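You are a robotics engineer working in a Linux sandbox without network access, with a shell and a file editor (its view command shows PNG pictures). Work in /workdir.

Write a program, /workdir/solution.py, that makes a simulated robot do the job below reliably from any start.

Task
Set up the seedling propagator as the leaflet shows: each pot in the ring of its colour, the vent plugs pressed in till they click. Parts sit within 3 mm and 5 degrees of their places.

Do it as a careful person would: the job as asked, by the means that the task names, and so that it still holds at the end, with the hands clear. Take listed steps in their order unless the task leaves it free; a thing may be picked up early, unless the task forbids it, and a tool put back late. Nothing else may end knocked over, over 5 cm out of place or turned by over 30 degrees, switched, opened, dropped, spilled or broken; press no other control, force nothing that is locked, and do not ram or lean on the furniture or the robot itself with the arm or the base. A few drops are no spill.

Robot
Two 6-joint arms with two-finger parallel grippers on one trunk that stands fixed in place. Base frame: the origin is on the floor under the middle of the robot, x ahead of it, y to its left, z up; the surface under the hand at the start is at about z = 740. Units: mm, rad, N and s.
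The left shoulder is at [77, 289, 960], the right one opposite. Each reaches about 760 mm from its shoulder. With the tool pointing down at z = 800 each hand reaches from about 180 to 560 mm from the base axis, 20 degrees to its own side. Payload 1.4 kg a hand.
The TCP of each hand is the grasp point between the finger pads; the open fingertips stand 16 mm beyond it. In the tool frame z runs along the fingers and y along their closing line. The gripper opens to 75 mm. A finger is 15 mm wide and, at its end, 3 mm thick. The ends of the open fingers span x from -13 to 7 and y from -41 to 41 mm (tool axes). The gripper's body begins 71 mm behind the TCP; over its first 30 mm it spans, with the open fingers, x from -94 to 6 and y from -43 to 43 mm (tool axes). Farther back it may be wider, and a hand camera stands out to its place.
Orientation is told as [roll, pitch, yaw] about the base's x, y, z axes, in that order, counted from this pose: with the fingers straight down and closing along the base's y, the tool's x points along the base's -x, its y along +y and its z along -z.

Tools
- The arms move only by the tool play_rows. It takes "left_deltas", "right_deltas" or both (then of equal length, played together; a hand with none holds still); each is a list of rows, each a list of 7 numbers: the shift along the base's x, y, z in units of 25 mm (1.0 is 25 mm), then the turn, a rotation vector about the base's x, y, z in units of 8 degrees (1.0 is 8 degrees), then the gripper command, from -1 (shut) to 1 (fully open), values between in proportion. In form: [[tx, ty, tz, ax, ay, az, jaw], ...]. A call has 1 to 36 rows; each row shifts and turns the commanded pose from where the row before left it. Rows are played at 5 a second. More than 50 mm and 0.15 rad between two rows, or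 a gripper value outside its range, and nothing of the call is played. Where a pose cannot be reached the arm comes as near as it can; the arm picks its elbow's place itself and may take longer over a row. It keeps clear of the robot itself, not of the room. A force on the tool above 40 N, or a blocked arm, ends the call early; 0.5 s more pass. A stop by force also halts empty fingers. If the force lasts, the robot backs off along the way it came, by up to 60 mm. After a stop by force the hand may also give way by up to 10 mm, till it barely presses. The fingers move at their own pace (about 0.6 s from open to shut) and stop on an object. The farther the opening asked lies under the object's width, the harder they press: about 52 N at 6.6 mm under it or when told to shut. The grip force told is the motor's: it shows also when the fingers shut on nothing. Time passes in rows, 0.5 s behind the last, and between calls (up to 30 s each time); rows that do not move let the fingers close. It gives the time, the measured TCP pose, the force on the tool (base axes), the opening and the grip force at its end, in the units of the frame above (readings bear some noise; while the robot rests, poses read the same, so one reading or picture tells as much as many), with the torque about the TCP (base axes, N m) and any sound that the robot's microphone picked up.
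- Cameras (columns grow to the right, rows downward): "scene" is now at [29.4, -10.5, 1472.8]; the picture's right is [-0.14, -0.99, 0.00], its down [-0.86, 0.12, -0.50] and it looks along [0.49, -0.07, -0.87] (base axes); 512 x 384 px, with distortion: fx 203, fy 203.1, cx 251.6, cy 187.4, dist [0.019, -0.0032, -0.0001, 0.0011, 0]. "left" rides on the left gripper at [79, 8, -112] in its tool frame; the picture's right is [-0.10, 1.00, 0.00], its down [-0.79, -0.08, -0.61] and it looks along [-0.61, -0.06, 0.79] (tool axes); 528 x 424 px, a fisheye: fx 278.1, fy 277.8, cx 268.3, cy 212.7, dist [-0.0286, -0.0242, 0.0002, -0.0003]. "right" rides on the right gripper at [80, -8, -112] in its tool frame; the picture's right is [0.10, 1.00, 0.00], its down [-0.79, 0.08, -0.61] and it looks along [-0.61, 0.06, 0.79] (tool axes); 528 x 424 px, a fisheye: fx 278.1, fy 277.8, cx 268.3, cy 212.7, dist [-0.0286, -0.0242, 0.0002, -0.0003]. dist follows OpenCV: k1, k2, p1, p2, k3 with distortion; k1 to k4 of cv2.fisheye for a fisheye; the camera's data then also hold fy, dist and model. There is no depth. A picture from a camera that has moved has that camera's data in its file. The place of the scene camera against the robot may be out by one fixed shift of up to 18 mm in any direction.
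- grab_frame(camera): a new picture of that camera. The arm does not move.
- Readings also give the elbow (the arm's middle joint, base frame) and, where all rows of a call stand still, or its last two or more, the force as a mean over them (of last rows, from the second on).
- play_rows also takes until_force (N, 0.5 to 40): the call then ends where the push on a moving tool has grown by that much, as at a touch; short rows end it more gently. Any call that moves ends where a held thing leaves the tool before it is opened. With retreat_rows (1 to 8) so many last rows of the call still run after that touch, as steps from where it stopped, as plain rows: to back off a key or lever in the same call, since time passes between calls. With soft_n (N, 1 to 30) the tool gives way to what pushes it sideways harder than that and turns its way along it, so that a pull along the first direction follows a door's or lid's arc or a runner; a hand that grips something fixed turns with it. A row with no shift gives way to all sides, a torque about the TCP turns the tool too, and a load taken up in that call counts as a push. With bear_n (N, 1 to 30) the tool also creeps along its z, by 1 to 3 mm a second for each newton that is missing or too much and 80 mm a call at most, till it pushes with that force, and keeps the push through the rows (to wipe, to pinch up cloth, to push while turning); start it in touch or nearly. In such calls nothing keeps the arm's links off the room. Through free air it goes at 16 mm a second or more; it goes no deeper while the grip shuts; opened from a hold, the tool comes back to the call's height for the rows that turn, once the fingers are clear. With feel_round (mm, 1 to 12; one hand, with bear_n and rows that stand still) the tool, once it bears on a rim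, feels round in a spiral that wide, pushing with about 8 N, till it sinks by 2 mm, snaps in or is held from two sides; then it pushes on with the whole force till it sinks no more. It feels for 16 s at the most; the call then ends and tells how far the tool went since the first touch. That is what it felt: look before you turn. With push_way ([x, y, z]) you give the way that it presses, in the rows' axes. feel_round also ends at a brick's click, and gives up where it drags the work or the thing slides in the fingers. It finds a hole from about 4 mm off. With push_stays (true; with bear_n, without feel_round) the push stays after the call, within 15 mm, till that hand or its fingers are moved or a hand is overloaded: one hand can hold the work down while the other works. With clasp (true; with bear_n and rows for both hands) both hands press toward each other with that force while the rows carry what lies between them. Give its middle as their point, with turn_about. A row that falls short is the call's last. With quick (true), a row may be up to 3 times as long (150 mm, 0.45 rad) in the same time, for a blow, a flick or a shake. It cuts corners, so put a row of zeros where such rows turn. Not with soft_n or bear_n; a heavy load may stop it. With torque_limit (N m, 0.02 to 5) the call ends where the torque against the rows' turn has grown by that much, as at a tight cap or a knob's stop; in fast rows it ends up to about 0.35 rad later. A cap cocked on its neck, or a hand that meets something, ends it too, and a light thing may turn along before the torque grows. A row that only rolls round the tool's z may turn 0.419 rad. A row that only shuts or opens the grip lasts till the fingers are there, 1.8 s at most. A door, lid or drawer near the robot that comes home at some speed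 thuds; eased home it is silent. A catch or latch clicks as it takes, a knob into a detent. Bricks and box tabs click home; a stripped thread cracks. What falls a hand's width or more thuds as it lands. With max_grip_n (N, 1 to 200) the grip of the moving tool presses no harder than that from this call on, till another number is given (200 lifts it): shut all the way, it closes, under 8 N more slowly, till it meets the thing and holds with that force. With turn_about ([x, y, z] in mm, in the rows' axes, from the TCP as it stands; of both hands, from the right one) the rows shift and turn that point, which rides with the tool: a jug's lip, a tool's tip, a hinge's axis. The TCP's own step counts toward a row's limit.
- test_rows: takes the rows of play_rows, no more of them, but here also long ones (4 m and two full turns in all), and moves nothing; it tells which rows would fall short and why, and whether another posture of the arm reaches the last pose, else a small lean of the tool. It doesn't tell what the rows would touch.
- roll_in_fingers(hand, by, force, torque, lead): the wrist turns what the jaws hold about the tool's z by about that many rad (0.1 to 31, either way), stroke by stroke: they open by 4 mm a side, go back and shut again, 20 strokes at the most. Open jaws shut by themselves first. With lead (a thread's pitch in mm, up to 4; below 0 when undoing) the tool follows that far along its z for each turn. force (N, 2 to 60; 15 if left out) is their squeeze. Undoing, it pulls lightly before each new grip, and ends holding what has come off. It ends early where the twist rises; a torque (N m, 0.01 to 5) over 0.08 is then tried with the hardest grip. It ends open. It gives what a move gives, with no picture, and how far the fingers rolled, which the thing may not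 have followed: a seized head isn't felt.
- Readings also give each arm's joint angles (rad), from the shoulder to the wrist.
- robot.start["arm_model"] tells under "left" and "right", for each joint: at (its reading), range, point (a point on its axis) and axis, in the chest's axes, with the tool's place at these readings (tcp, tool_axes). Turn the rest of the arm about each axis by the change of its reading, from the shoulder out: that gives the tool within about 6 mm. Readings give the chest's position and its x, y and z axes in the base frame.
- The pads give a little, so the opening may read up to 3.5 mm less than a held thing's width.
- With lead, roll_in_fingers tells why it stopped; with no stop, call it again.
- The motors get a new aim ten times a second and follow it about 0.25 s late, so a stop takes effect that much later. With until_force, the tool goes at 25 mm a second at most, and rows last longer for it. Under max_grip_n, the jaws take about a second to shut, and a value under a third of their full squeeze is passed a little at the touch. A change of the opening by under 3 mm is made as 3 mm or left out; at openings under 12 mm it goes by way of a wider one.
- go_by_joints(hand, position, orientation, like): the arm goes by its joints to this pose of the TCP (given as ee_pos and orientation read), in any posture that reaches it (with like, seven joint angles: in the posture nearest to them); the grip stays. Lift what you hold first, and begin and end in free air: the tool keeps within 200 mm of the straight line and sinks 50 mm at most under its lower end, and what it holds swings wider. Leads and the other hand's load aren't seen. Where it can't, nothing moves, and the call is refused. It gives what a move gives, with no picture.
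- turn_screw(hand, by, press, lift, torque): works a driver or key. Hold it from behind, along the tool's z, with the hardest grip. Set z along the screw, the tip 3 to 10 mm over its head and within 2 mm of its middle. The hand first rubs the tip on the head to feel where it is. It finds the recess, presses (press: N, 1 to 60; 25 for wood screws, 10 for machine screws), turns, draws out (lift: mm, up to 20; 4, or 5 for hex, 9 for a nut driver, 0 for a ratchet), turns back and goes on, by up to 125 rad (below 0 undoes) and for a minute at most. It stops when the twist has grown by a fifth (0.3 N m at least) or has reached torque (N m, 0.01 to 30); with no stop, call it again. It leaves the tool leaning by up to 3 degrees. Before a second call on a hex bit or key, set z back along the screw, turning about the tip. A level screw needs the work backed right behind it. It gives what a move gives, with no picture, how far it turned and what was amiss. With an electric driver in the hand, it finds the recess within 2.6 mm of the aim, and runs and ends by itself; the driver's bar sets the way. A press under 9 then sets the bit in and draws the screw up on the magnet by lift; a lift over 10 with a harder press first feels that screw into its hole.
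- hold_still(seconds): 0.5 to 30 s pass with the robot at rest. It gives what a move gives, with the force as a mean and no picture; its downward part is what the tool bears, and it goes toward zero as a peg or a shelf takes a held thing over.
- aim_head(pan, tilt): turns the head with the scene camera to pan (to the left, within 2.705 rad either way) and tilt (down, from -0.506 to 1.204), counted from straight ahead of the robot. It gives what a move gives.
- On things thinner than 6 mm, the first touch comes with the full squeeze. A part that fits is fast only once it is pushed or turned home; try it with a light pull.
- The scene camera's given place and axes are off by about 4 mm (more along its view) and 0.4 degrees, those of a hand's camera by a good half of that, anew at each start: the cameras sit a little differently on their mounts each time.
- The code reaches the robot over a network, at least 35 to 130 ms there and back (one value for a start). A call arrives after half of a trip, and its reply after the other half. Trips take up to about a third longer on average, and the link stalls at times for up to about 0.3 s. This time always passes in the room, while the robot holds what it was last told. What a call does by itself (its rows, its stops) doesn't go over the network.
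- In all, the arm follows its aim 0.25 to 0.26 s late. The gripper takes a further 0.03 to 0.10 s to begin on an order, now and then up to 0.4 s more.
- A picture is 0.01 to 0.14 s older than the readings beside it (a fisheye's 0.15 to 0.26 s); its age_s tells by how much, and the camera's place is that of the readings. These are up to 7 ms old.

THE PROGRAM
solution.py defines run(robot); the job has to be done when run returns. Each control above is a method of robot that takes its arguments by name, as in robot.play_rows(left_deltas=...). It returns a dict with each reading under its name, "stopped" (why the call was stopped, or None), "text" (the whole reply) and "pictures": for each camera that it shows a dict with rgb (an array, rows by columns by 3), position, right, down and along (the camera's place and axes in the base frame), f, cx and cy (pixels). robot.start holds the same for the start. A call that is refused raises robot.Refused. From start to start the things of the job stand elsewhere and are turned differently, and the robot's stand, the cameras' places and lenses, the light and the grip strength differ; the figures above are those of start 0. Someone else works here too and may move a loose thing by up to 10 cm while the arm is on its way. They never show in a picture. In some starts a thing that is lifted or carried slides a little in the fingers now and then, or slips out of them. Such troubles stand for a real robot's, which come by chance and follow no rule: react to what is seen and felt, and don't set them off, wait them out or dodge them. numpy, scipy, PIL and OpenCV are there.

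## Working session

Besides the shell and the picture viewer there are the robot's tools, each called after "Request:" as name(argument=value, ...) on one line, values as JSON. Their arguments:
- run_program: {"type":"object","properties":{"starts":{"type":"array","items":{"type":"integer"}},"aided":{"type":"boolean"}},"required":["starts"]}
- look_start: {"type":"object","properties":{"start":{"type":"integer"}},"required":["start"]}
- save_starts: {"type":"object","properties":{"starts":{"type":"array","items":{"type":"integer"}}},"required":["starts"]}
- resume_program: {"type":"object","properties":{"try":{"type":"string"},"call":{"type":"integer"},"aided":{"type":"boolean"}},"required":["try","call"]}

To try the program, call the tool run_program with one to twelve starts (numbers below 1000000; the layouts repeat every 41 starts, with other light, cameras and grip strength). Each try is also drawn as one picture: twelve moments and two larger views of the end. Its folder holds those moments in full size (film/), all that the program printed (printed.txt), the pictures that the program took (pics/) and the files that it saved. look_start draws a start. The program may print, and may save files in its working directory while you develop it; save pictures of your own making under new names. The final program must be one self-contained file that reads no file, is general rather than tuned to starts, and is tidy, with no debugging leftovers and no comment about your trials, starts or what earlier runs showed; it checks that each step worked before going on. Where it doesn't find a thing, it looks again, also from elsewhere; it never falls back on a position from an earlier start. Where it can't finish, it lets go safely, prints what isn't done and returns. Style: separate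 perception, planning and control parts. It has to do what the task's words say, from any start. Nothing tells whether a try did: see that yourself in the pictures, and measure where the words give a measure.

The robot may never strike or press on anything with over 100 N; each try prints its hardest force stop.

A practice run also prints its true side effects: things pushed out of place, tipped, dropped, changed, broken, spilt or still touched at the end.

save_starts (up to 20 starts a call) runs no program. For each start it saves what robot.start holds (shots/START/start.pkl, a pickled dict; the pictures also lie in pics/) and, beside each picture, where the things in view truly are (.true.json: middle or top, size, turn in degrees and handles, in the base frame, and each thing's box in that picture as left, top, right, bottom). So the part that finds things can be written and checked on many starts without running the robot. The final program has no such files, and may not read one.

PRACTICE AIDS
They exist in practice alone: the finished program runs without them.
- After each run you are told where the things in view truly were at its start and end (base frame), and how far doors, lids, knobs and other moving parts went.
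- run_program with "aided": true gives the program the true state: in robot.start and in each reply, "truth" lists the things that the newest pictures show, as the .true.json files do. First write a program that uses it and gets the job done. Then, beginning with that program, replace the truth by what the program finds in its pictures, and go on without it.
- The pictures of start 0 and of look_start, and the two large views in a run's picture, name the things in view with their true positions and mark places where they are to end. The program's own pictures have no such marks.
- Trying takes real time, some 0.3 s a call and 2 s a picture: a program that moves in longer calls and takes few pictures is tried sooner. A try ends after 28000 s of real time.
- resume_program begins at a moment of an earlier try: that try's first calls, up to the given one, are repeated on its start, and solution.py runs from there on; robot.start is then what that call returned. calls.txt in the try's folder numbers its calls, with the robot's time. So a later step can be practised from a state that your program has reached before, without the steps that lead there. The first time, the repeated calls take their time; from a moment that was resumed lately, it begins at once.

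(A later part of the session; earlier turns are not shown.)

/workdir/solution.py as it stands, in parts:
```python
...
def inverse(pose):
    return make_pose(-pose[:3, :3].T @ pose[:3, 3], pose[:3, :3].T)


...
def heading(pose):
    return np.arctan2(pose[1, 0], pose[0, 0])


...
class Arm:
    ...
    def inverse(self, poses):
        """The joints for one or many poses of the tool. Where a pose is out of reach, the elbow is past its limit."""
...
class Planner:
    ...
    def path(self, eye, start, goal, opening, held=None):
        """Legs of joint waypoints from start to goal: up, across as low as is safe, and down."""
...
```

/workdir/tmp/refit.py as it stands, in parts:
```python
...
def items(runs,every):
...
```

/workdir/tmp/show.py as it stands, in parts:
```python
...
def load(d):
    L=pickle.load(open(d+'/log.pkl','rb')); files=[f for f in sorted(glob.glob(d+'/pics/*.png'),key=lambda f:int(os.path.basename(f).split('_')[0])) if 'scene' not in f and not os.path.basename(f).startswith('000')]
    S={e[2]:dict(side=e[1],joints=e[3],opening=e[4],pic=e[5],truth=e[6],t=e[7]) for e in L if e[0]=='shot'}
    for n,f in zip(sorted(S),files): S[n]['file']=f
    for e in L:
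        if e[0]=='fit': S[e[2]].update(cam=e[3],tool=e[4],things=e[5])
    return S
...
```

```bash
cd /workdir; export OMP_NUM_THREADS=1 OPENBLAS_NUM_THREADS=1; cat > tmp/q.py <<'EOF'
import pickle, numpy as np
np.set_printoptions(precision=2, suppress=True, linewidth=200)
log = pickle.load(open('runs/040_start0/log.pkl','rb'))
for e in log:
    if e[0]=='play' and 280<e[-1]<316:
        print(e[-1], e[1], len(e[2])); 
        if len(e[2])>20: print(e[2][::5])
        print('  cmd', e[2][-1] if len(e[2]) else None, 'got', e[3], 'mid', e[4], 'F', e[5])
EOF
python tmp/q.py; sed -n 1,195p src/a_geometry.py
```

```text
280.4 right 2
  cmd [0.03 1.02 1.07 0.96 1.8  1.32] got [0.02 1.01 1.07 0.96 1.81 1.32] mid [ 0.    0.   -0.01 -0.   -0.   -0.  ] F [ 0.5  0.1 -0.1]
281.6 right 0
  cmd None got [0.02 1.02 1.07 0.96 1.81 1.32] mid [ 0.    0.   -0.01 -0.   -0.   -0.  ] F [-0.2 -0.2 -0.1]
283.5 right 3
  cmd [0.02 0.97 1.02 1.03 1.81 1.32] got [0.02 1.   1.03 1.03 1.81 1.32] mid [ 0.    0.   -0.01 -0.   -0.   -0.  ] F [ 1.4 -0.7 -1.8]
290.7 right 28
[[0.02 1.   1.02 1.03 1.81 1.32]
 [0.02 0.95 0.94 1.14 1.81 1.32]
 [0.06 0.9  1.02 1.09 1.79 1.24]
 [0.19 0.75 1.28 0.93 1.75 1.  ]
 [0.34 0.56 1.59 0.75 1.7  0.71]
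 [0.44 0.44 1.79 0.63 1.68 0.53]]
  cmd [0.45 0.43 1.8  0.62 1.67 0.52] got [0.44 0.45 1.8  0.63 1.68 0.53] mid [ 0. -0. -0. -0. -0. -0.] F [ 1.  -0.4 -1.2]
299.0 right 63
[[ 0.44  0.45  1.8   0.63  1.68  0.52]
 [ 0.44  0.41  1.77  0.67  1.68  0.52]
 [ 0.45  0.46  1.75  0.69  1.67  0.44]
 [ 0.47  0.49  1.7   0.73  1.65  0.27]
 [ 0.49  0.53  1.64  0.8   1.62  0.01]
 [ 0.52  0.58  1.56  0.88  1.59 -0.32]
 [ 0.55  0.63  1.47  0.96  1.55 -0.68]
 [ 0.58  0.69  1.37  1.05  1.51 -1.05]
 [ 0.61  0.74  1.29  1.13  1.48 -1.39]
 [ 0.64  0.79  1.21  1.2   1.45 -1.68]
 [ 0.66  0.82  1.16  1.25  1.42 -1.89]
 [ 0.67  0.84  1.13  1.28  1.41 -2.01]
 [ 0.67  0.84  1.16  1.25  1.41 -2.03]]
  cmd [ 0.67  0.85  1.17  1.23  1.41 -2.03] got [ 0.58  0.68  1.38  1.05  1.51 -1.03] mid [ 0. -0. -0. -0. -0. -0.] F [-1.7 -0.4 -0.8]
305.4 right 63
[[ 0.44  0.45  1.8   0.63  1.68  0.52]
 [ 0.44  0.41  1.77  0.67  1.68  0.52]
 [ 0.45  0.46  1.75  0.69  1.67  0.44]
 [ 0.47  0.49  1.7   0.73  1.65  0.27]
 [ 0.49  0.53  1.64  0.8   1.62  0.01]
 [ 0.52  0.58  1.56  0.88  1.59 -0.32]
 [ 0.55  0.63  1.47  0.96  1.55 -0.68]
 [ 0.58  0.69  1.37  1.05  1.51 -1.05]
 [ 0.61  0.74  1.29  1.13  1.48 -1.39]
 [ 0.64  0.79  1.21  1.2   1.45 -1.68]
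 [ 0.66  0.82  1.16  1.25  1.42 -1.89]
 [ 0.67  0.84  1.13  1.28  1.41 -2.01]
 [ 0.67  0.84  1.16  1.25  1.41 -2.03]]
  cmd [ 0.67  0.85  1.17  1.23  1.41 -2.03] got [ 0.67  0.84  1.17  1.24  1.41 -2.01] mid [ 0. -0. -0. -0. -0. -0.] F [ 0.2  1.1 -0.3]
306.9 right 0
  cmd None got [ 0.67  0.84  1.17  1.24  1.41 -2.01] mid [ 0.   -0.   -0.   -0.    0.   -0.01] F [-0.1 -0.5  0.6]
314.1 right 30
[[ 0.67  0.83  1.17  1.24  1.41 -2.02]
 [ 0.66  0.8   1.14  1.27  1.41 -2.01]
 [ 0.59  0.78  1.18  1.21  1.4  -1.85]
 [ 0.45  0.74  1.25  1.11  1.38 -1.55]
 [ 0.34  0.71  1.3   1.03  1.37 -1.31]
 [ 0.31  0.75  1.33  0.98  1.36 -1.26]]
  cmd [ 0.31  0.79  1.38  0.89  1.36 -1.26] got [ 0.32  0.78  1.38  0.89  1.36 -1.27] mid [ 0.   -0.   -0.   -0.    0.   -0.01] F [ 0.4  0.7 -1.3]
315.9 right 3
  cmd [ 0.31  0.83  1.41  0.83  1.38 -1.26] got [ 0.31  0.81  1.4   0.84  1.37 -1.26] mid [ 0.   -0.   -0.01  0.    0.   -0.  ] F [-0.3 -0.3 -0.2]
"""Sets up the seedling propagator: rack, gauge tube, float, four pots, dome and two vent plugs.

The file has four parts: models (geometry of the parts and of the arms), perception (finding the parts and fitting
their outlines to the pictures), planning (grasps, free places and paths) and control (moves and the job's steps).
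Units are mm and rad. A pose is a 4 x 4 matrix.
"""
import collections
import contextlib
import functools
import itertools

import cv2
import numpy as np
from scipy import ndimage
from scipy.spatial import ConvexHull
from scipy.spatial.transform import Rotation

TABLE = 740.0
DEG = np.pi / 180
UP = np.array([0.0, 0.0, 1.0])
FINGERS_DOWN = np.diag([-1.0, 1.0, -1.0])
PAD_MIDDLE, FINGER_WIDTH, WIDEST = np.array([1.0, 0.0, 8.0]), 15.0, 75

# The kit's measures that say where the parts go.
TRAY_FLOOR, LEDGE, RIM, PLATE, TUBE_FLOOR, ROOF, STUB = 4.0, 26.0, 34.0, 22.0, 4.0, 78.4, 6.0
RINGS = {"yellow": (56, 27), "white": (56, -27), "blue": (-56, 27), "orange": (-56, -27)}
VENTS = (55.2, -55.2)
LEAFLET_HALF, LEAFLET_HEIGHT, LEAFLET_LEAN = 210.0, 265.0, 27 * DEG
# The front edge of the deck on which the arms stand.
DECK_FRONT, DECK_TOP = 161.0, 860.0

NEAR, FAR = 0.08, -0.08
COLOURS = ["green", "blue", "yellow", "orange", "coral", "red", "pale", "white", "light", "dark", "wood"]


# ======================================================================================================================
# Models
# ======================================================================================================================

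def turn(vector):
    return cv2.Rodrigues(np.asarray(vector, float))[0]


def turn_vector(matrix):
    return Rotation.from_matrix(matrix).as_rotvec()


def turn_between(start, end):
    """The shortest turn, as a vector, that takes one unit vector to another."""
    axis = np.cross(start, end)
    return unit(axis) * np.arctan2(length(axis), start @ end)


def about_y(angle):
    return turn([0, angle, 0])


def about_z(angle):
    return turn([0, 0, angle])


def make_pose(position=(0, 0, 0), axes=None):
    pose = np.eye(4)
    pose[:3, 3] = position
    if axes is not None:
        pose[:3, :3] = axes
    return pose


def inverse(pose):
    return make_pose(-pose[:3, :3].T @ pose[:3, 3], pose[:3, :3].T)


def carry(pose, points):
    """Points, given in a pose's frame, in its parent's frame. One point may be given with many poses."""
    return np.asarray(points, float) @ np.swapaxes(pose[..., :3, :3], -1, -2) + pose[..., :3, 3]


def shifted(pose, shift):
    return make_pose(pose[:3, 3] + shift, pose[:3, :3])


def nudged(pose, step):
    """The pose after a shift (step[:3]) and a turn about its own origin (step[3:]), both in its parent's axes."""
    return make_pose(pose[:3, 3] + step[:3], turn(step[3:]) @ pose[:3, :3])


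def step_between(start, end):
    return np.r_[end[:3, 3] - start[:3, 3], turn_vector(end[:3, :3] @ start[:3, :3].T)]


def heading(pose):
    return np.arctan2(pose[1, 0], pose[0, 0])


def lean(pose):
    return np.arccos(np.clip(pose[2, 2], -1, 1))


def is_lying(pose):
    return abs(pose[2, 2]) < 0.75


def length(vector):
    return np.linalg.norm(vector, axis=-1)


def unit(vector):
    return vector / np.maximum(length(vector), 1e-9)[..., None]


def ramp(value, start, end):
    return np.clip((value - start) / (end - start), 0, 1)


def circle(radius, z, centre=(0, 0), count=40):
    angle = np.arange(count) * 2 * np.pi / count
    return np.c_[centre[0] + radius * np.cos(angle), centre[1] + radius * np.sin(angle), np.full(count, float(z))]


def rectangle(half_x, half_y, z):
    return np.array([[half_x, half_y, z], [-half_x, half_y, z], [-half_x, -half_y, z], [half_x, -half_y, z]], float)


def along_line(corners, eye, spacing):
    """Points on a closed line at even steps of the angle of sight, with the line's direction at each."""
    sides = np.roll(corners, -1, 0) - corners
    sight = corners + sides / 2 - eye
    ends = np.r_[0, np.cumsum(length(np.cross(sides, unit(sight))) / length(sight) + 1e-9)]
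    count = int(np.clip(ends[-1] / spacing, 8, 160))
    marks = (np.arange(count) + 0.5) * ends[-1] / count
    side = np.searchsorted(ends, marks) - 1
    part = (marks - ends[side]) / (ends[side + 1] - ends[side])
    return corners[side] + sides[side] * part[:, None], unit(sides[side])


class Solid:
    """A convex piece of a part. Its outline is looked for in pictures if it has a colour."""

    def __init__(self, vertices, colour=None, clear=False):
        self.vertices = np.asarray(vertices, float)
        self.colour, self.clear = colour, clear
        self.planes = np.unique(ConvexHull(self.vertices).equations.round(5), axis=0)
        self.centre = (self.vertices.min(0) + self.vertices.max(0)) / 2
        self.radius = length(self.vertices - self.centre).max()

    def distance(self, points):
        """About the distance of points from the solid, below zero inside it."""
        return (points @ self.planes[:, :3].T + self.planes[:, 3]).max(-1)

    def blocks(self, eye, points, grown):
        """Which of the sight lines from the eye to the points pass through the solid, grown by a margin."""
        sight = points - eye
        near = length(np.cross(unit(sight), self.centre - eye)) < self.radius + 2 * abs(grown)
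        if near.any():
            height = self.planes[:, :3] @ eye + self.planes[:, 3] - grown
            rate = sight[near] @ self.planes[:, :3].T
            crossing = -height / np.where(np.abs(rate) < 1e-9, 1e-9, rate)
            enter = np.where(rate <= -1e-9, crossing, 0).max(1)
            leave = np.where(rate > -1e-9, crossing, 1).min(1)
            near[near] = enter < leave
        return near

    def outline(self, eye):
        """The vertices on the solid's silhouette, in order."""
        along = unit(self.centre - eye)
        side = unit(np.cross(along, [0.31, 0.95, 0.04]))
        sight = self.vertices - eye
        flat = sight @ np.array([side, np.cross(along, side)]).T / np.maximum(sight @ along, 1)[:, None]
        return self.vertices[cv2.convexHull(flat.astype(np.float32), returnPoints=False).ravel()]


def box(xs, ys, zs, colour=None, clear=False):
    return Solid(list(itertools.product(xs, ys, zs)), colour, clear)


def lathe(profile, colour=None, count=40):
    """A convex solid of revolution, from (radius, height) pairs."""
    return Solid(np.vstack([circle(radius, z, count=count) for radius, z in profile]), colour)


class Mark:
    """A closed level line on a part that shows as an edge, with a colour on its inner or its outer side.

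    With facing above (or below) zero it is used just where its outward normal points toward (or away from) the eye by
    that much. Some marks are used just from within some distance, or within some range of the sight line's steepness.
    """

    def __init__(self, corners, colour, inside, facing=0.0, within=np.inf, steep=(0.04, 1)):
        self.corners, self.colour, self.inside = corners, colour, inside
        self.facing, self.within, self.steep = facing, within, steep

    def shows_from(self, eye):
        sight = eye - self.corners.mean(0)
        return self.steep[0] < unit(sight)[2] <= self.steep[1] and length(sight) < self.within
```

```bash
cd /workdir; export OMP_NUM_THREADS=1 OPENBLAS_NUM_THREADS=1; cat src/b_models.py
```

```text
class Grip:
    """A way to hold a part: where, along which line and how hard the fingers close, and how low their tips go."""

    def __init__(self, place, azimuth, width, low, top, squeeze=200, cost=0.0):
        self.place, self.azimuth, self.width, self.low, self.top = place, azimuth, width, low, top
        self.squeeze, self.cost, self.depth = squeeze, cost, top - low

    def opening(self, gap):
        return min(round(self.width + gap), WIDEST)

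    def extra_gap(self, skew):
        """How much wider the part is for fingers that come askew."""
        return (self.width + FINGER_WIDTH * abs(np.sin(skew))) / np.cos(skew) - self.width

    def tool(self, tilt):
        """The tool's pose in the part's frame, leaning by the tilt about the closing line."""
        axes = about_z(self.azimuth - np.pi / 2) @ about_y(-tilt) @ FINGERS_DOWN
        height = self.low + 7 * (np.cos(tilt) + abs(np.sin(tilt)))
        return make_pose(np.r_[self.place, height] - axes @ PAD_MIDDLE, axes)


class Rest:
    """A way in which a part rests on the table: its pose in a level frame below its origin, and grips in that frame."""

    def __init__(self, vertices, leaning, grips):
        vertices = vertices @ about_y(leaning).T
        self.pose, self.grips = make_pose(-vertices[:, 2].min() * UP, about_y(leaning)), grips
        self.bounds = np.c_[vertices.min(0), vertices.max(0)][:2]
        self.lies, self.is_upturned = is_lying(self.pose), leaning == np.pi

    def sole(self, margin):
        """Points all over the part's footprint, widened by a margin, in the part's frame."""
        xs, ys = (np.linspace(low, high, int((high - low) / 18) + 2) for low, high in self.bounds + [-margin, margin])
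        return carry(inverse(self.pose), list(itertools.product(xs, ys, [0])))

    def below(self, pose):
        """The pose in which a part that is about in this attitude comes to rest."""
        way = pose[:2, 2] if self.lies else (pose @ inverse(self.pose))[:2, 0]
        return make_pose([*pose[:2, 3], TABLE], about_z(np.arctan2(way[1], way[0]))) @ self.pose


class Kind:
    """The shape of a part. Its frame has the origin in the middle of its foot, x along its length and z up.

    The bulk is what the hand keeps clear of, the veil a clear shell that dims what lies behind it, and the backdrops
    are coloured faces against which another part of that colour does not show.
    """

    def __init__(self, name, solids, marks=(), grips=(), is_round=False, *, bulk=None, veil=None, backdrops=(),
                 snaps=False):
        self.name, self.solids, self.marks, self.is_round = name, solids, marks, is_round
        self.bulk, self.veil, self.backdrops, self.snaps = bulk or solids, veil, backdrops, snaps
        self.vertices = np.vstack([solid.vertices for solid in solids])
        self.hull = box(*np.c_[self.vertices.min(0), self.vertices.max(0)])
        self.height, self.is_flat = self.vertices[:, 2].max(), bool(backdrops)
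        self.rests = [Rest(self.vertices, 0, grips)]
        self.turns = np.array([make_pose(axes=about_z(a * DEG)) for a in range(0, 360, 15 if is_round else 180)])

    def may_lie(self, leaning, *waists):
        """Adds that the part may lie on its side, where it is gripped across at one of some heights, the first best."""
        rest, upright = Rest(self.vertices, leaning * DEG, []), self.rests[0].grips[0]
        for rank, (x, y, z) in enumerate(carry(rest.pose, np.outer(waists, UP))):
            rest.grips += [Grip((x, y), side * np.pi / 2, upright.width, low, 2 * z, upright.squeeze, cost + 8 * rank)
                           for side in (1, -1) for low, cost in ((max(z - 10, 1.8), 0), (0.8 * z, 2))]
        self.rests.append(rest)
        return self

    def may_stand_on_head(self, low, top):
        self.rests.append(Rest(self.vertices, np.pi, [Grip((0, 0), 0, self.rests[0].grips[0].width, low, top)]))
        return self

    def rest_at(self, pose):
        return min(self.rests, key=lambda rest: abs(lean(rest.pose) - lean(pose)))

    def edges(self, eye, spacing):
        """The edge points that the part does not hide itself: places, directions, outward ways and colours."""
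        found = []
        for solid in (solid for solid in self.solids if solid.colour):
            points, ways = along_line(solid.outline(eye), eye, spacing)
            outward = unit(np.cross(ways, points - eye))
            outward *= np.sign(((points - solid.centre) * outward).sum(1))[:, None]
            beside, keep = points + 0.8 * outward, np.ones(len(points), bool)
            for other in (other for other in self.solids if other is not solid):
                if other.colour == solid.colour:
                    keep &= ~other.blocks(eye, eye + 3 * (beside - eye), 0)
                elif not other.clear and not solid.clear:
                    keep &= ~other.blocks(eye, beside, 0)
            found.append((points[keep], ways[keep], outward[keep], np.full(keep.sum(), COLOURS.index(solid.colour))))
        for mark in (mark for mark in self.marks if mark.shows_from(eye)):
            points, ways = along_line(mark.corners, eye, spacing)
            outward = np.cross(ways, UP)
            keep = np.sign(mark.facing) * (unit(eye - points) * outward).sum(1) >= abs(mark.facing)
            for other in (other for other in self.solids if not other.clear):
                keep &= ~other.blocks(eye, points + 3.5 * unit(eye - points), 0.3)
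            outward = outward if mark.inside else -outward
            found.append((points[keep], ways[keep], outward[keep], np.full(keep.sum(), COLOURS.index(mark.colour))))
        return [np.concatenate(column) for column in zip(*found)]


def bevelled_box(half_x, half_y, low, high, bevel, colour, clear=False):
    sides = [rectangle(half_x - dx, half_y - bevel + dx, z) for z in (low + bevel, high - bevel) for dx in (0, bevel)]
    ends = [rectangle(half_x - bevel, half_y - bevel, z) for z in (low, high)]
    return Solid(np.vstack(sides + ends), colour, clear)


def make_tray():
    solids = [bevelled_box(101, 66, 0, RIM, 1.6, "green", clear=True), box((-100, 100), (-65, 65), (0, TRAY_FLOOR - 1))]
    grips = []
    for side in (1, -1):
        for inner_x, inner_y, top in ((97.8, 63, RIM - 0.3), (91, 55.8, LEDGE)):
            solids += [box((side * inner_x, side * 100), (-65, 65), (0, top)),
                       box((-100, 100), (side * inner_y, side * 65), (0, top))]
        grips += [Grip((side * 96, 0), 0, 10, 12, RIM), Grip((0, side * 61), np.pi / 2, 10, 12, RIM)]
    steps = [(97.8, 63, RIM, False), (97.8, 63, LEDGE, True), (91, 55.8, LEDGE, False), (91, 55.8, TRAY_FLOOR, True)]
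    marks = [Mark(rectangle(x, y, z), "light", inside, FAR, 300) for x, y, z, inside in steps]
    marks += [Mark(rectangle(100.6, 65.6, RIM - 1.2), "light", True, NEAR, 200),
              Mark(rectangle(97.8, 63, RIM), "light", False, NEAR, 200)]
    return Kind("tray", solids, marks, grips, bulk=solids[1:])


def make_rack():
    """The rack is held by a tab or, where those are out of reach, by the edge of its plate beside a hole."""
    solids, grips = [box((-89.6, 89.6), (-54.55, 54.55), (PLATE - 1, PLATE), "pale")], []
    for side in (1, -1):
        solids += [box((-3.5, 3.5), (side * 26, side * 52), (PLATE, 44))]
        solids += [box((x - 4, x + 4), (side * 46, side * 53), (0, PLATE - 1)) for x in (-84, 84)]
        grips += [Grip((0, side * 39), 0, 7, 28, 44), Grip((0, side * 39), np.pi / 2, 26, 28, 44)]
    marks = [Mark(circle(11.75, PLATE), "light", False, NEAR)]
    for colour, (x, y) in RINGS.items():
        marks += [Mark(circle(24.5, PLATE + 0.2, (x, y)), colour, True),
                  Mark(circle(19.25, PLATE + 0.2, (x, y)), colour, False, NEAR)]
        grips += [Grip((np.sign(x) * 81, y), 0, 16, 12, PLATE, cost=6),
                  Grip((x, np.sign(y) * 49), np.pi / 2, 10, 12, PLATE, cost=6)]
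    disks = [(24.5, place, colour) for colour, place in RINGS.items()] + [(12.5, (0, 0), "dark")]
    disks = [Solid(np.vstack([circle(radius, z, place, 16) for z in (PLATE - 1, PLATE)]), colour)
             for radius, place, colour in disks]
    return Kind("rack", solids, marks, grips, backdrops=[solids[0], *disks])


def make_dome():
    shell = Solid(np.vstack([rectangle(95.1, 59.6, 0), rectangle(95.1, 59.6, 10.5), rectangle(87.4, 52.8, ROOF + 0.6)]),
                  "pale", clear=True)
    marks = [Mark(rectangle(95.1, 59.6, 10.5), "light", True, FAR),
             Mark(rectangle(93.8, 59.1, 10.5), "light", False, NEAR)]
    for x in VENTS:
        marks += [Mark(circle(14, ROOF, (x, 0)), "green", True), Mark(circle(9.55, ROOF, (x, 0)), "green", False)]
    return Kind("dome", [shell, bevelled_box(6.5, 23.55, ROOF - 0.6, 100, 1.2, "green")], marks,
                [Grip((0, 0), 0, 13, 84, 100), Grip((0, 0), np.pi / 2, 47, 84, 100)], veil=shell)


def make_pot(colour):
    shade = "pale" if colour == "white" else colour
    solids = [lathe([(15.4, 0), (19.1, 33.6)], shade), lathe([(21, 33.6), (21, 43.3)], shade),
              lathe([(3, 43.3), (15, 56), (12, 68)], count=10)]
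    inner, outer = circle(18.9, 43.3), circle(21, 43.3)
    marks = [Mark(inner, "light", False, 0.2, 290), Mark(inner, colour, False, within=260, steep=(0.92, 1))]
    if colour == "white":
        marks = [Mark(inner, colour, False, within=260), Mark(outer, colour, True, within=260)]
    return Kind(colour + " pot", solids, marks, [Grip((0, 0), 0, 42, 29, 45, 30)], True).may_lie(80.5, 38.5)


def make_tube():
    solids = [lathe([(9.6, 0), (10.88, 1.2), (10.88, 43.7), (10.55, 44)], "dark")]
    marks = [Mark(circle(7.3, 42.5), "light", False, FAR, steep=(0.04, 0.9)),
             Mark(circle(8.1, 43.8), "light", False, steep=(0.9, 1))]
    return Kind("tube", solids, marks, [Grip((0, 0), 0, 22, 30, 44)], True).may_lie(90, 34, 6).may_stand_on_head(24, 44)


def make_float():
    solids = [lathe([(6.4, 0), (6.77, 0.6), (6.77, 30.1), (3.1, 31.1)], "coral"),
              lathe([(3.1, 31), (3.1, 50)], "coral"),
              lathe([(3.1, 49.5), (5.83, 51.8), (5.83, 65.3), (5.1, 66)], "coral")]
    return Kind("float", solids, [], [Grip((0, 0), 0, 12, 52, 66)], True).may_lie(90, 58, 8)


def make_plug():
    solids = [lathe([(13.8, STUB - 0.3), (13.8, 18.5), (12.3, 20)], "red"), lathe([(9, 0), (9, STUB)], "red")]
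    marks = [Mark(circle(radius, 20), "dark", inside, within=210, steep=(0.3, 1))
             for radius, inside in ((9.6, True), (7.9, False))]
    plug = Kind("plug", solids, marks, [Grip((0, 0), 0, 28, 10, 20)], True, snaps=True)
    return plug.may_lie(90, 14).may_lie(50, 13).may_stand_on_head(3, 20)


def make_deck():
    return Kind("deck", [box((-100, DECK_FRONT), (-455, 455), (DECK_TOP - 20, DECK_TOP))])


class OpenFingers:
    """The outline of the open fingers, as the hand's own camera sees it."""
    name, solids, is_round, is_flat = "fingers", (), False, False
    OUTLINE = np.array([[-46.9, 1.95, -32.8], [-7.05, 0, 13.9], [7.9, 0, 14.1], [6.6, 3.04, 12], [6.1, 7.72, -12.1],
                        [7.3, 22.65, -51.3]])

    def __init__(self, opening):
        self.outlines = [(self.OUTLINE + [0, opening / 2, 0]) * [1, side, 1] for side in (1, -1)]

    def edges(self, eye, spacing):
        found = []
        for outline, k in itertools.product(self.outlines, (0, 3, 4)):
            points = np.linspace(outline[k], outline[k + 1], 32)[3:-3]
            ways = np.tile(unit(outline[k + 1] - outline[k]), (len(points), 1))
            outward = unit(np.cross(ways, points - eye))
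            outward *= np.sign(outward[:, 1] * outline[0, 1])[:, None] * (1 if k else -1)
            found.append((points, ways, outward, np.full(len(points), COLOURS.index("dark"))))
        return [np.concatenate(column) for column in zip(*found)]


# Level cuts through a finger: z, the ends in x, and the thickness.
FINGER_CUTS = np.array([[15, -7, 8, 3], [-12, -29, 7, 8], [-33, -50, 7, 16], [-55, -94, 7, 24], [-70, -94, 7, 24]])


@functools.lru_cache(maxsize=None)
def hand_kind(opening):
    """The fingers and the gripper's body in the tool's frame."""
    solids = [box((-94, 8), (-60, 60), (-101, -68))]
    for side, cuts in itertools.product((1, -1), (FINGER_CUTS[:2], FINGER_CUTS[1:3], FINGER_CUTS[2:])):
        corners = [(x, side * (opening / 2 + y), z) for z, *xs, thick in cuts for x in xs for y in (0, thick)]
        solids.append(Solid(corners))
    return Kind("hand", solids)


@functools.lru_cache(maxsize=None)
def hand_points(*openings):
    """Points on the fingers, and on the body, the wrist and the camera with some room around, in the tool's frame."""
    points = []
    for opening, z in itertools.product(openings, (15, 11, 6, 0, -8, -18, -30, -42)):
        back, front, thick = (np.interp(-z, -FINGER_CUTS[:, 0], FINGER_CUTS[:, k]) for k in (1, 2, 3))
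        points += [(x, side * (opening / 2 + y), z) for x in np.linspace(back, front, 3) for y in (0, thick)
                   for side in (1, -1)]
    points += [(x, y, z) for x, z in np.linspace([-97, -55], [12, -63], 5) for y in np.linspace(-60, 60, 6)]
    points += itertools.product([-100, 12], np.linspace(-60, 60, 6), [-105])
    points += itertools.product([5], [-30, 0, 30], [-140, -180, -220, -260])
    points += [(x, y, z) for x, y, _ in circle(90, 0, (-44, 0), 14)[3:12] for z in (-132, -200)]
    points += [(87 + x, y, z - 122) for x, z, _ in circle(25, 0, count=8) for y in (-28, 0, 28)]
    return np.array(points, float)


class Arm:
    """The kinematics of one arm."""
    LIMITS = np.array([[-2.583, -1.536, 0.42, -1.536, 0.035, -2.059], [3.019, 2.059, 3.054, 1.536, 3.107, 2.059]]).T
    STIFFNESS = 1000 * np.array([80.0, 80, 80, 10, 10, 10])
    SHOULDER, UPPER, FORE, WRIST, TOOL = 20, 264, np.array([245, 0, 60]), 74, np.array([44, 0, 166.3])
    FLANGE = np.array([[0, 0, 1], [0, 1, 0], [-1, 0, 0]], float)

    def __init__(self, side):
        self.side, self.sign = side, 1 if side == "left" else -1
        self.base = np.array([60.0, 300 * self.sign, 960])

    def chain(self, joints):
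        """The tool's pose, and the twist that each joint gives it (velocity at the origin, then the axis)."""
        ways = np.array([[0, 0, -self.sign], [0, 1, 0], [0, 1, 0], [0, 1, 0], [0, 0, self.sign], [-self.sign, 0, 0]])
        links = [[self.SHOULDER, 0, 0], [0, 0, self.UPPER], self.FORE, [self.WRIST, 0, 0], [0, 0, 0],
                 self.FLANGE @ self.TOOL]
        point, axes, points, lines = self.base, np.eye(3), [], []
        for angle, way, link in zip(joints - np.array([0, 0, 1, 0, 1, 0]) * np.pi / 2, ways, links):
            points.append(point)
            lines.append(axes @ way)
            axes = axes @ turn(angle * way)
            point = point + axes @ link
        return make_pose(point, axes @ self.FLANGE), np.c_[np.cross(points, lines), lines].T

    def forward(self, joints):
        return self.chain(joints)[0]

    def jacobian(self, joints, point):
        """How a point that rides with the tool shifts, and how the tool turns, with each joint."""
        twists = self.chain(joints)[1]
        return np.vstack([twists[:3] + np.cross(twists[3:].T, point).T, twists[3:]])

    def inverse(self, poses):
        """The joints for one or many poses of the tool. Where a pose is out of reach, the elbow is past its limit."""
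        axes = poses[..., :3, :3]
        x, y, z = np.moveaxis(poses[..., :3, 3] - axes @ self.TOOL - self.base, -1, 0)
        yaw = np.arctan2(y, x)
        cos, sin, flange = np.cos(yaw)[..., None], np.sin(yaw)[..., None], axes @ self.FLANGE.T
        ahead = cos * flange[..., 0, :] + sin * flange[..., 1, :]
        aside = cos * flange[..., 1, :] - sin * flange[..., 0, :]
        pitch = np.arctan2(-flange[..., 2, 0], ahead[..., 0])
        out, up = np.hypot(x, y) - self.SHOULDER - self.WRIST * np.cos(pitch), z + self.WRIST * np.sin(pitch)
        fore = length(self.FORE)
        stretch = (out ** 2 + up ** 2 - self.UPPER ** 2 - fore ** 2) / (2 * self.UPPER * fore)
        bend = np.arccos(np.clip(stretch, -1, 0.989)) - np.clip(7 * (stretch - 0.989), 0, 2)
        shoulder = np.arctan2(out, up) - np.arctan2(fore * np.sin(bend), self.UPPER + fore * np.cos(bend))
        elbow = bend + np.arctan2(self.FORE[2], self.FORE[0])
        return np.stack([-self.sign * yaw, shoulder, elbow, pitch - shoulder - elbow + np.pi / 2,
                         np.pi / 2 + self.sign * np.arcsin(np.clip(aside[..., 0], -1, 1)),
                         -self.sign * np.arctan2(-aside[..., 2], aside[..., 1])], -1)

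    def margin(self, joints):
        """How far the joints are from the nearest limit; the stretched arm counts as one."""
        return np.minimum(joints - self.LIMITS[:, 0], self.LIMITS[:, 1] - joints).min(-1)

    def within(self, joints, elbow=0.46):
        """The joints with the hand drawn in till the elbow is bent this much, and kept off their limits."""
        joints = joints + np.maximum(elbow - joints[..., 2:3], 0) * np.array([0, -0.49, 1, -0.51, 0, 0])
        return np.clip(joints, self.LIMITS[:, 0] + 0.04, self.LIMITS[:, 1] - 0.04)
```

```bash
cd /workdir; export OMP_NUM_THREADS=1 OPENBLAS_NUM_THREADS=1; cat > tmp/q.py <<'EOF'
import pickle, numpy as np, sys
sys.path.insert(0,'.')
import os; os.chdir('/tmp'); sys.path.insert(0,'/workdir')
import solution as S
np.set_printoptions(precision=2, suppress=True, linewidth=200)
log = pickle.load(open('/workdir/runs/040_start0/log.pkl','rb'))
for e in log:
    if e[0]=='fit' and e[2] in (41,42,43):
        tool=e[4]; th={n:w for n,w,*_ in e[5]}
        hold=S.inverse(th['rack'])@tool
        print(e[2], 'hold', hold[:3,3], hold[:3,2], 'tray', th['tray'][:3,3], np.degrees(S.heading(th['tray'])))
        print({n:w[:3,3].round() for n,w in th.items()})
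EOF
python tmp/q.py; cat tmp/fakeall.out | grep -c sim; grep -h "Stopped\|Trying" tmp/f0.txt tmp/f1.txt
```

```text
41 hold [ 0.13 38.44 43.55] [-0.    0.26 -0.97] tray [476.44 -23.89 739.99] 84.28770823732945
{'tray': array([476., -24., 740.]), 'rack': array([ 548., -251.,  756.]), 'dome': array([643., 264., 740.]), 'yellow pot': array([ 386., -356.,  740.]), 'blue pot': array([ 481., -371.,  740.]), 'orange pot': array([ 282., -411.,  740.]), 'float': array([352., 104., 740.]), 'plug': array([320., 250., 740.]), 'white pot': array([ 301., -333.,  740.]), 'tube': array([373., 207., 740.])}
42 hold [ 0.13 38.72 44.21] [-0.    0.18 -0.98] tray [474.93 -24.89 739.99] 84.36413198405974
{'tray': array([475., -25., 740.]), 'rack': array([ 375., -131.,  798.]), 'dome': array([643., 264., 740.]), 'yellow pot': array([ 386., -356.,  740.]), 'blue pot': array([ 481., -371.,  740.]), 'orange pot': array([ 281., -411.,  740.]), 'float': array([352., 104., 740.]), 'plug': array([320., 250., 740.]), 'white pot': array([ 301., -333.,  740.]), 'tube': array([373., 207., 740.])}
43 hold [ 0.12 38.71 44.21] [ 0.    0.18 -0.98] tray [475.18 -24.86 739.99] 84.40465540440366
{'tray': array([475., -25., 740.]), 'rack': array([ 487., -209.,  770.]), 'dome': array([643., 264., 740.]), 'yellow pot': array([ 386., -356.,  740.]), 'blue pot': array([ 481., -371.,  740.]), 'orange pot': array([ 282., -411.,  740.]), 'float': array([352., 104., 740.]), 'plug': array([320., 250., 740.]), 'white pot': array([ 301., -333.,  740.]), 'tube': array([373., 207., 740.])}
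0
```

```bash
cd /workdir; export OMP_NUM_THREADS=1 OPENBLAS_NUM_THREADS=1; cat src/c_percep.py | sed -n 1,360p
```

```text
# ======================================================================================================================
# Perception
# ======================================================================================================================

WOOD_CHROMA = np.array([0.13, -0.17])
# For the first six COLOURS, seen from the wood's chroma: hue (degrees), its half width, least and full strength.
HUES = [(192, 27, 0.14, 0.36), (135, 25, 0.27, 0.45), (277, 20, 0.12, 0.35), (326, 24, 0.10, 0.30),
        (339, 17, 0.20, 0.50), (4, 15, 0.18, 0.45)]
# Through the dome only these colours show, as a faint tint.
VEILED = [COLOURS.index(colour) for colour in ("blue", "yellow", "orange", "coral")]
TINTS = np.array([[np.cos(hue * DEG), np.sin(hue * DEG)] for hue, *_ in HUES]) / 0.14


def spread(level=0.0, upright=0.0, tilt=0.0, yaw=0.0):
    """Standard deviations of a pose: in x and y, in z, and (in degrees) about x and y and about z."""
    return np.array([level, level, upright, tilt * DEG, tilt * DEG, yaw * DEG])


# How a part may lie off in the fingers (in the tool's axes) when they have just closed, how it may slide there, and
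# how it may turn there when it catches on something.
IN_HAND = np.array([0.8, 0.5, 0.8, 0.6 * DEG, 1.5 * DEG, 0.6 * DEG])
SLIDING = np.array([0.7, 0.1, 0.7, 0.2 * DEG, 1.2 * DEG, 0.2 * DEG])
TURNING = np.array([0, 0, 0, 0, 3 * DEG, 0])


class View:
    """A picture of a hand's fisheye camera, with one map for each colour that the parts have."""

    def __init__(self, picture, camera):
        self.rgb = picture["rgb"].astype(np.float32)
        self.size = np.array(self.rgb.shape[1::-1])
        self.focal = np.array([picture["f"], picture["fy"]])
        self.middle = np.array([picture["cx"], picture["cy"]])
        self.dist = np.r_[1, picture["dist"]]
        self.field = self.shows(np.indices(self.size).T)
        self.chroma, light = self._against_wood(camera)
        self.maps = self._colour_maps(self.chroma, light)

    def pixels(self, local):
        """The pixels of points given in the camera's own frame."""
        radius = np.hypot(local[..., 0], local[..., 1]) + 1e-9
        angle = np.minimum(np.arctan2(radius, local[..., 2]), 1.4)
        bent = angle * np.polyval(self.dist[::-1], angle ** 2)
        return local[..., :2] * (bent / radius)[..., None] * self.focal + self.middle

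    def shows(self, pixels):
        return ((pixels > 4) & (pixels < self.size - 5)).all(-1) & (length(pixels - self.middle) < 0.93 * self.focal[0])

    @staticmethod
    def sample(image, pixels):
        """An image's values at a two-dimensional array of pixels."""
        return cv2.remap(image, pixels.astype(np.float32), None, cv2.INTER_LINEAR, borderMode=cv2.BORDER_REPLICATE)

    def lookup(self, pixels, colours, veiled):
        """How much of its own colour each pixel has."""
        column, row = np.moveaxis(np.clip(np.rint(pixels), 0, self.size - 1).astype(int), -1, 0)
        values = self.maps[row, column, colours]
        if veiled.any():
            values = np.where(veiled, (self.chroma[row, column] * TINTS[colours * veiled]).sum(-1), values)
        return values

    def _against_wood(self, camera):
        """Chroma and brightness, counted from those of the table's wood to be rid of the camera's colour cast."""
        logs = np.log(cv2.GaussianBlur(self.rgb, (0, 0), 0.7) + 12)
        chroma, light = logs[..., [0, 2]] - logs[..., 1:2], logs.mean(-1)
        table = np.moveaxis(np.mgrid[200:760:8, -560:480:8, TABLE:TABLE + 1], 0, -1)[:, :, 0]
        spots = self.pixels(carry(inverse(camera), table))
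        tones, lights = (self.sample(image, spots)[self.shows(spots)] for image in (chroma, light))
        wood, level = WOOD_CHROMA, np.median(light)
        for reach in (0.15, 0.1, 0.07):
            alike = (length(tones - wood) < reach) & (lights > 4.1)
            if alike.sum() > 20:
                wood, level = np.median(tones[alike], 0), np.median(lights[alike])
        return chroma - wood.astype(np.float32), light - np.float32(level)

    @staticmethod
    def _colour_maps(away, light):
        hue, strength = np.arctan2(away[..., 1], away[..., 0]) / np.float32(DEG), length(away)
        maps = [ramp(strength, low, high) * ramp(np.abs((hue - middle + 180) % 360 - 180), width + 6, width - 6)
                for middle, width, low, high in HUES]
        neutral = ramp(away @ np.float32([-0.6, 0.8]), 0.03, 0.15) * ramp(length(away + WOOD_CHROMA), 0.28, 0.16)
        pale = neutral * ramp(light, -0.75, -0.45)
        maps += [pale, 0.6 * pale + light, light / 0.6, -light / 0.6, ramp(strength, 0.15, 0.09)]
        return np.stack(maps, -1).astype(np.float32)


class HeadView(View):
    """A picture of the head's camera, which has an ordinary lens."""

    def pixels(self, local):
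        flat = np.clip(local[..., :2] / np.maximum(local[..., 2:], 1), -1.7, 1.7)
        return flat * np.polyval(self.dist[2::-1], (flat ** 2).sum(-1))[..., None] * self.focal + self.middle

    def shows(self, pixels):
        return ((pixels > 1) & (pixels < self.size - 2)).all(-1)


def camera_pose(picture):
    axes = np.array([picture["right"], picture["down"], picture["along"]], float).T
    return make_pose(picture["position"], turn(turn_vector(axes)))


def find_leaflets(picture):
    """The poses of the leaflets' feet, from the paper's lower and side edges in a picture of the head's camera."""
    camera = camera_pose(picture)
    view = HeadView(picture, camera)
    paper = cv2.GaussianBlur(np.clip(view.maps[..., COLOURS.index("white")], 0, 1), (0, 0), 0.6)
    probes = []
    for inset in (7, -12):
        edge = [(inset, y) for y in np.linspace(-195, 195, 14)]
        edge += [(up, side * (LEAFLET_HALF - inset)) for up in np.linspace(20, 140, 7) for side in (1, -1)]
        probes += [(up * np.sin(LEAFLET_LEAN), y, up * np.cos(LEAFLET_LEAN)) for up, y in edge]
    feet = np.moveaxis(np.mgrid[500:960:6, -700:900:8, TABLE:TABLE + 1], 0, -1).reshape(-1, 1, 3)
    yaws, scores = np.arange(-20, 21, 2) * DEG, []
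    for yaw in yaws:
        values = view.sample(paper, view.pixels(carry(inverse(camera), feet + probes @ about_z(yaw).T)))
        inside, outside = np.split(values, 2, axis=1)
        scores.append((inside - outside).mean(1))
    best, found = np.max(scores, 0), []
    while best.max() > 0.42:
        k = np.argmax(best)
        found.append(make_pose(feet[k, 0], about_z(yaws[np.argmax(np.array(scores)[:, k])])))
        best[np.abs(feet[:, 0, 1] - feet[k, 0, 1]) < 2 * LEAFLET_HALF] = 0
    return found


class Frame:
    """A pose relative to a parent frame, or to the base if it has none."""

    def __init__(self, parent=None, pose=np.eye(4)):
        self.parent, self.pose = parent, pose

    @property
    def world(self):
        return self.parent.world @ self.pose if self.parent else self.pose

    def lineage(self):
        return [self] + (self.parent.lineage() if self.parent else [])

    @property
    def root(self):
        return self.lineage()[-1]

    def move_by(self, step):
        self.pose = nudged(self.pose, step)

    def twists(self):
        """The twist in the base frame that each of the six numbers of a step gives."""
        axes = self.parent.world[:3, :3] if self.parent else np.eye(3)
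        return np.block([[axes, np.cross(self.world[:3, 3], axes.T).T], [np.zeros((3, 3)), axes]])


class Thing(Frame):
    def __init__(self, kind, parent=None, pose=np.eye(4)):
        super().__init__(parent, pose)
        self.kind = kind

    @property
    def middle(self):
        return carry(self.world, self.kind.hull.centre)

    @property
    def rest(self):
        return self.kind.rest_at(self.world)

    def spread(self, level, upright=0.0, tilt=0.0, yaw=0.0):
        """Standard deviations for this thing's pose. How a round thing is turned does not matter while it stands."""
        return spread(level, upright, tilt, 0 if self.kind.is_round and not is_lying(self.world) else yaw)


class Posture(Frame):
    """The tool's pose as the joints' readings give it, with offsets for the sag that the motors do not see."""

    def __init__(self, arm, parent):
        super().__init__(parent)
        self.arm, self.joints, self.offsets = arm, np.zeros(6), np.zeros(6)

    def read(self, joints):
        self.joints = joints
        self.pose, self._twists = self.arm.chain(joints + self.offsets)

    def move_by(self, step):
        self.offsets = self.offsets + step
        self.read(self.joints)

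    def twists(self):
        return self._twists


class Belief:
    """The frames whose poses are estimated, with the covariance of their errors (a Kalman filter's state)."""

    def __init__(self):
        self.frames, self.covariance = [], np.zeros((0, 0))

    def slot(self, frame):
        return slice(6 * self.frames.index(frame), 6 * self.frames.index(frame) + 6)

    def reset(self, frame, deviations, keep=0.0):
        """Forgets the frame's error, or all but a part of it, and gives it these deviations anew."""
        if frame not in self.frames:
            self.frames.append(frame)
            self.covariance = np.pad(self.covariance, (0, 6))
        self.covariance[self.slot(frame)] *= keep
        self.covariance[:, self.slot(frame)] *= keep
        self.loosen(frame, np.maximum(deviations, spread(0.02, 0.02, 0.005, 0.005)) * np.sqrt(1 - keep ** 2))

    def loosen(self, frame, deviations, pivot=None):
        """Adds doubt to a frame's pose; it turns about its origin or about a pivot, given in its parent's frame."""
        steps = np.diag(deviations)
        if pivot is not None:
            steps[:3] += np.cross(steps[3:].T, frame.pose[:3, 3] - pivot).T
        self.covariance[self.slot(frame), self.slot(frame)] += steps @ steps.T

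    def slopes(self, frame, points, ways):
        """How points that ride on a frame shift along the given ways, for a step of each estimated frame."""
        wrenches, slopes = np.c_[ways, np.cross(points, ways)], np.zeros((len(points), len(self.covariance)))
        for link in (link for link in frame.lineage() if link in self.frames):
            slopes[:, self.slot(link)] = wrenches @ link.twists()
        return slopes

    def pin(self, frame, deviation):
        """Takes in that the frame's origin is where it is thought to be, within this deviation."""
        slopes = self.slopes(frame, np.tile(frame.world[:3, 3], (3, 1)), np.eye(3))
        shared = slopes @ self.covariance
        self.covariance -= shared.T @ np.linalg.solve(shared @ slopes.T + deviation ** 2 * np.eye(3), shared)


class Track:
    """What one picture shows of one thing: how many edge points, which part of all, and how well they match."""

    def __init__(self, thing):
        self.thing, self.count, self.seen, self.match, self.fill = thing, 0, 0.0, 0.0, 0.0

    def choose_edges(self, view, camera, screens):
        """Picks the edge points that are neither hidden nor seen against their own colour; gives their number."""
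        own, eye = self.thing.world, camera[:3, 3]
        edges = self.thing.kind.edges(carry(inverse(own), eye), 0.011)
        world = carry(own, edges[0])
        keep = view.shows(view.pixels(carry(inverse(camera), world)))
        veiled, mute = np.zeros((2, len(world)), bool)
        world += 2.5 * unit(eye - world)
        for other in screens:
            back = inverse(other.world)
            start, ends = carry(back, eye), carry(back, world)
            if other is not self.thing and keep.any() and other.kind.hull.blocks(start, ends, 2).any():
                for solid in (solid for solid in other.kind.solids if not solid.clear):
                    keep &= ~solid.blocks(start, ends, 3.0 if other.kind.is_flat else 1.0)
                if other.kind.veil:
                    veiled |= other.kind.veil.blocks(start, ends, 0)
            for backdrop in other.kind.backdrops if self.thing.kind.is_round else ():
                mute |= (edges[3] == COLOURS.index(backdrop.colour)) & backdrop.blocks(start, 2 * ends - start, 0)
        self.seen = (keep & ~veiled).sum() / max(len(keep), 1)
        if self.thing.kind.is_flat:
            self.seen *= ramp(unit(eye - carry(own, PLATE * UP)) @ own[:3, 2], 0.15, 0.4)
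        keep &= ~mute & (~veiled | np.isin(edges[3], VEILED))
        self.points, self.ways, self.outward, self.colours, self.veiled = (array[keep] for array in (*edges, veiled))
        self.count = int(keep.sum())
        return self.count

    @property
    def good(self):
        return self.count >= 10 and self.match >= 0.42

    @property
    def convincing(self):
        return self.match >= 0.6 and self.in_view > 0.5

    @property
    def absent(self):
        return self.in_view > 0.7 and self.match < 0.3

    @property
    def quality(self):
        return self.match * ramp(self.fill, 0.15, 0.6)

    @property
    def evidence(self):
        return self.count * (self.match - 0.35)

    def beats(self, other):
        return self.evidence > 1.15 * max(other.evidence, 0) + 2

    @property
    def balance(self):
        """The number of edge points that are borne out, less that of the others."""
        return self.count * (2 * self.match - 1)

    @property
    def in_view(self):
        return np.sqrt(ramp(self.count, 8, 24 if self.thing.kind.is_round else 150) * ramp(self.seen, 0.1, 0.8))


class Fit:
    """Updates a belief from one picture, by fitting the things' outlines to the edges in it."""

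    def __init__(self, view, camera, belief, things, screens):
        self.view, self.camera, self.belief, self.screens = view, camera, belief, screens
        self.tracks = {thing: Track(thing) for thing in things}
        self.prior = np.linalg.inv(belief.covariance)
        self.normal, self.drift = self.prior, np.zeros(len(self.prior))

    def run(self):
        """Fits all things, then fits again without those that the picture does not bear out."""
        tracks = self._settle(list(self.tracks.values()), (6, 4, 3, 2), search=True)
        self._settle([track for track in tracks if track.good], (2, 1.5))
        self.belief.covariance = np.linalg.inv(self.normal)
        return self.tracks

    def _settle(self, tracks, reaches, search=False):
        for k, reach in enumerate(reaches):
            if k % 2 == 0:
                camera = self.camera.world
                tracks = [track for track in tracks if track.choose_edges(self.view, camera, self.screens) >= 10]
            for track in tracks:
                self._find_edges(track, reach, self._best_shift(track) if search and k == 0 else 0)
            for scale in (reach, reach / 2, reach / 3):
                self._improve(tracks, scale)
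        return tracks

    def _draw(self, track):
        """The pixels of the edge points, and the normals there, which point away from the colour."""
        to_camera = inverse(self.camera.world) @ track.thing.world
        pixels, ahead, out = (self.view.pixels(carry(to_camera, track.points + 0.05 * way))
                              for way in (0, track.ways, track.outward))
        normals = unit(ahead - pixels)[:, ::-1] * [1, -1]
        track.normals = normals * np.where(((out - pixels) * normals).sum(1) < 0, -1, 1)[:, None]
        track.found = pixels
        return pixels, track.normals

    def _best_shift(self, track):
        """The shift in the picture, within the belief's doubt, at which the outline meets its colours best."""
        pixels, normals = self._draw(track)
        slopes = self._misses(track)[1][::4]
        reach = min(3.5 * np.sqrt(((slopes @ self.belief.covariance) * slopes).sum(1).max()), 40)
        if reach < 3:
            return 0
        stride = max(1, len(pixels) // 90)
        pixels, normals, *colours = (array[::stride] for array in (pixels, normals, track.colours, track.veiled))
        shifts = 2.0 * np.array(list(itertools.product(range(-int(reach / 2), int(reach / 2) + 1), repeat=2)))
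        spots = pixels + shifts[:, None]
        fall = self.view.lookup(spots - 2 * normals, *colours) - self.view.lookup(spots + 2 * normals, *colours)
        return shifts[np.argmax(np.clip(fall, -0.3, 0.6).mean(1) * (1 - 0.25 * (length(shifts) / reach) ** 2))]

    def _find_edges(self, track, reach, shift):
        """Searches across each edge point for the end of its colour, then for the steepest change beside that."""
        pixels, normals = self._draw(track)
        steps = np.arange(-reach - 3, reach + 3.1, 0.5)
        lines = [(pixels + shift + k * normals[:, ::-1] * [1, -1])[:, None] + steps[:, None] * normals[:, None]
                 for k in (-1, 0, 1)]
        colour = sum(self.view.lookup(line, track.colours[:, None], track.veiled[:, None]) for line in lines) / 3
        rgb = sum(self.view.sample(self.view.rgb, line) for line in lines) / 3
        fall = -6.4 * ndimage.gaussian_filter1d(colour, 1.5, order=1, mode="nearest")
        rows = np.arange(len(pixels))
        best = np.argmax((fall * np.exp(-0.5 * (steps / reach) ** 2))[:, 6:-6], 1) + 6
        strength = ramp(fall[rows, best], 0.05, 0.3)
        contrast = unit(rgb[rows, best + 3] - rgb[rows, best - 3])
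        steep = (ndimage.gaussian_filter1d(rgb, 1.2, axis=1, order=1, mode="nearest") * contrast[:, None]).sum(-1)
```

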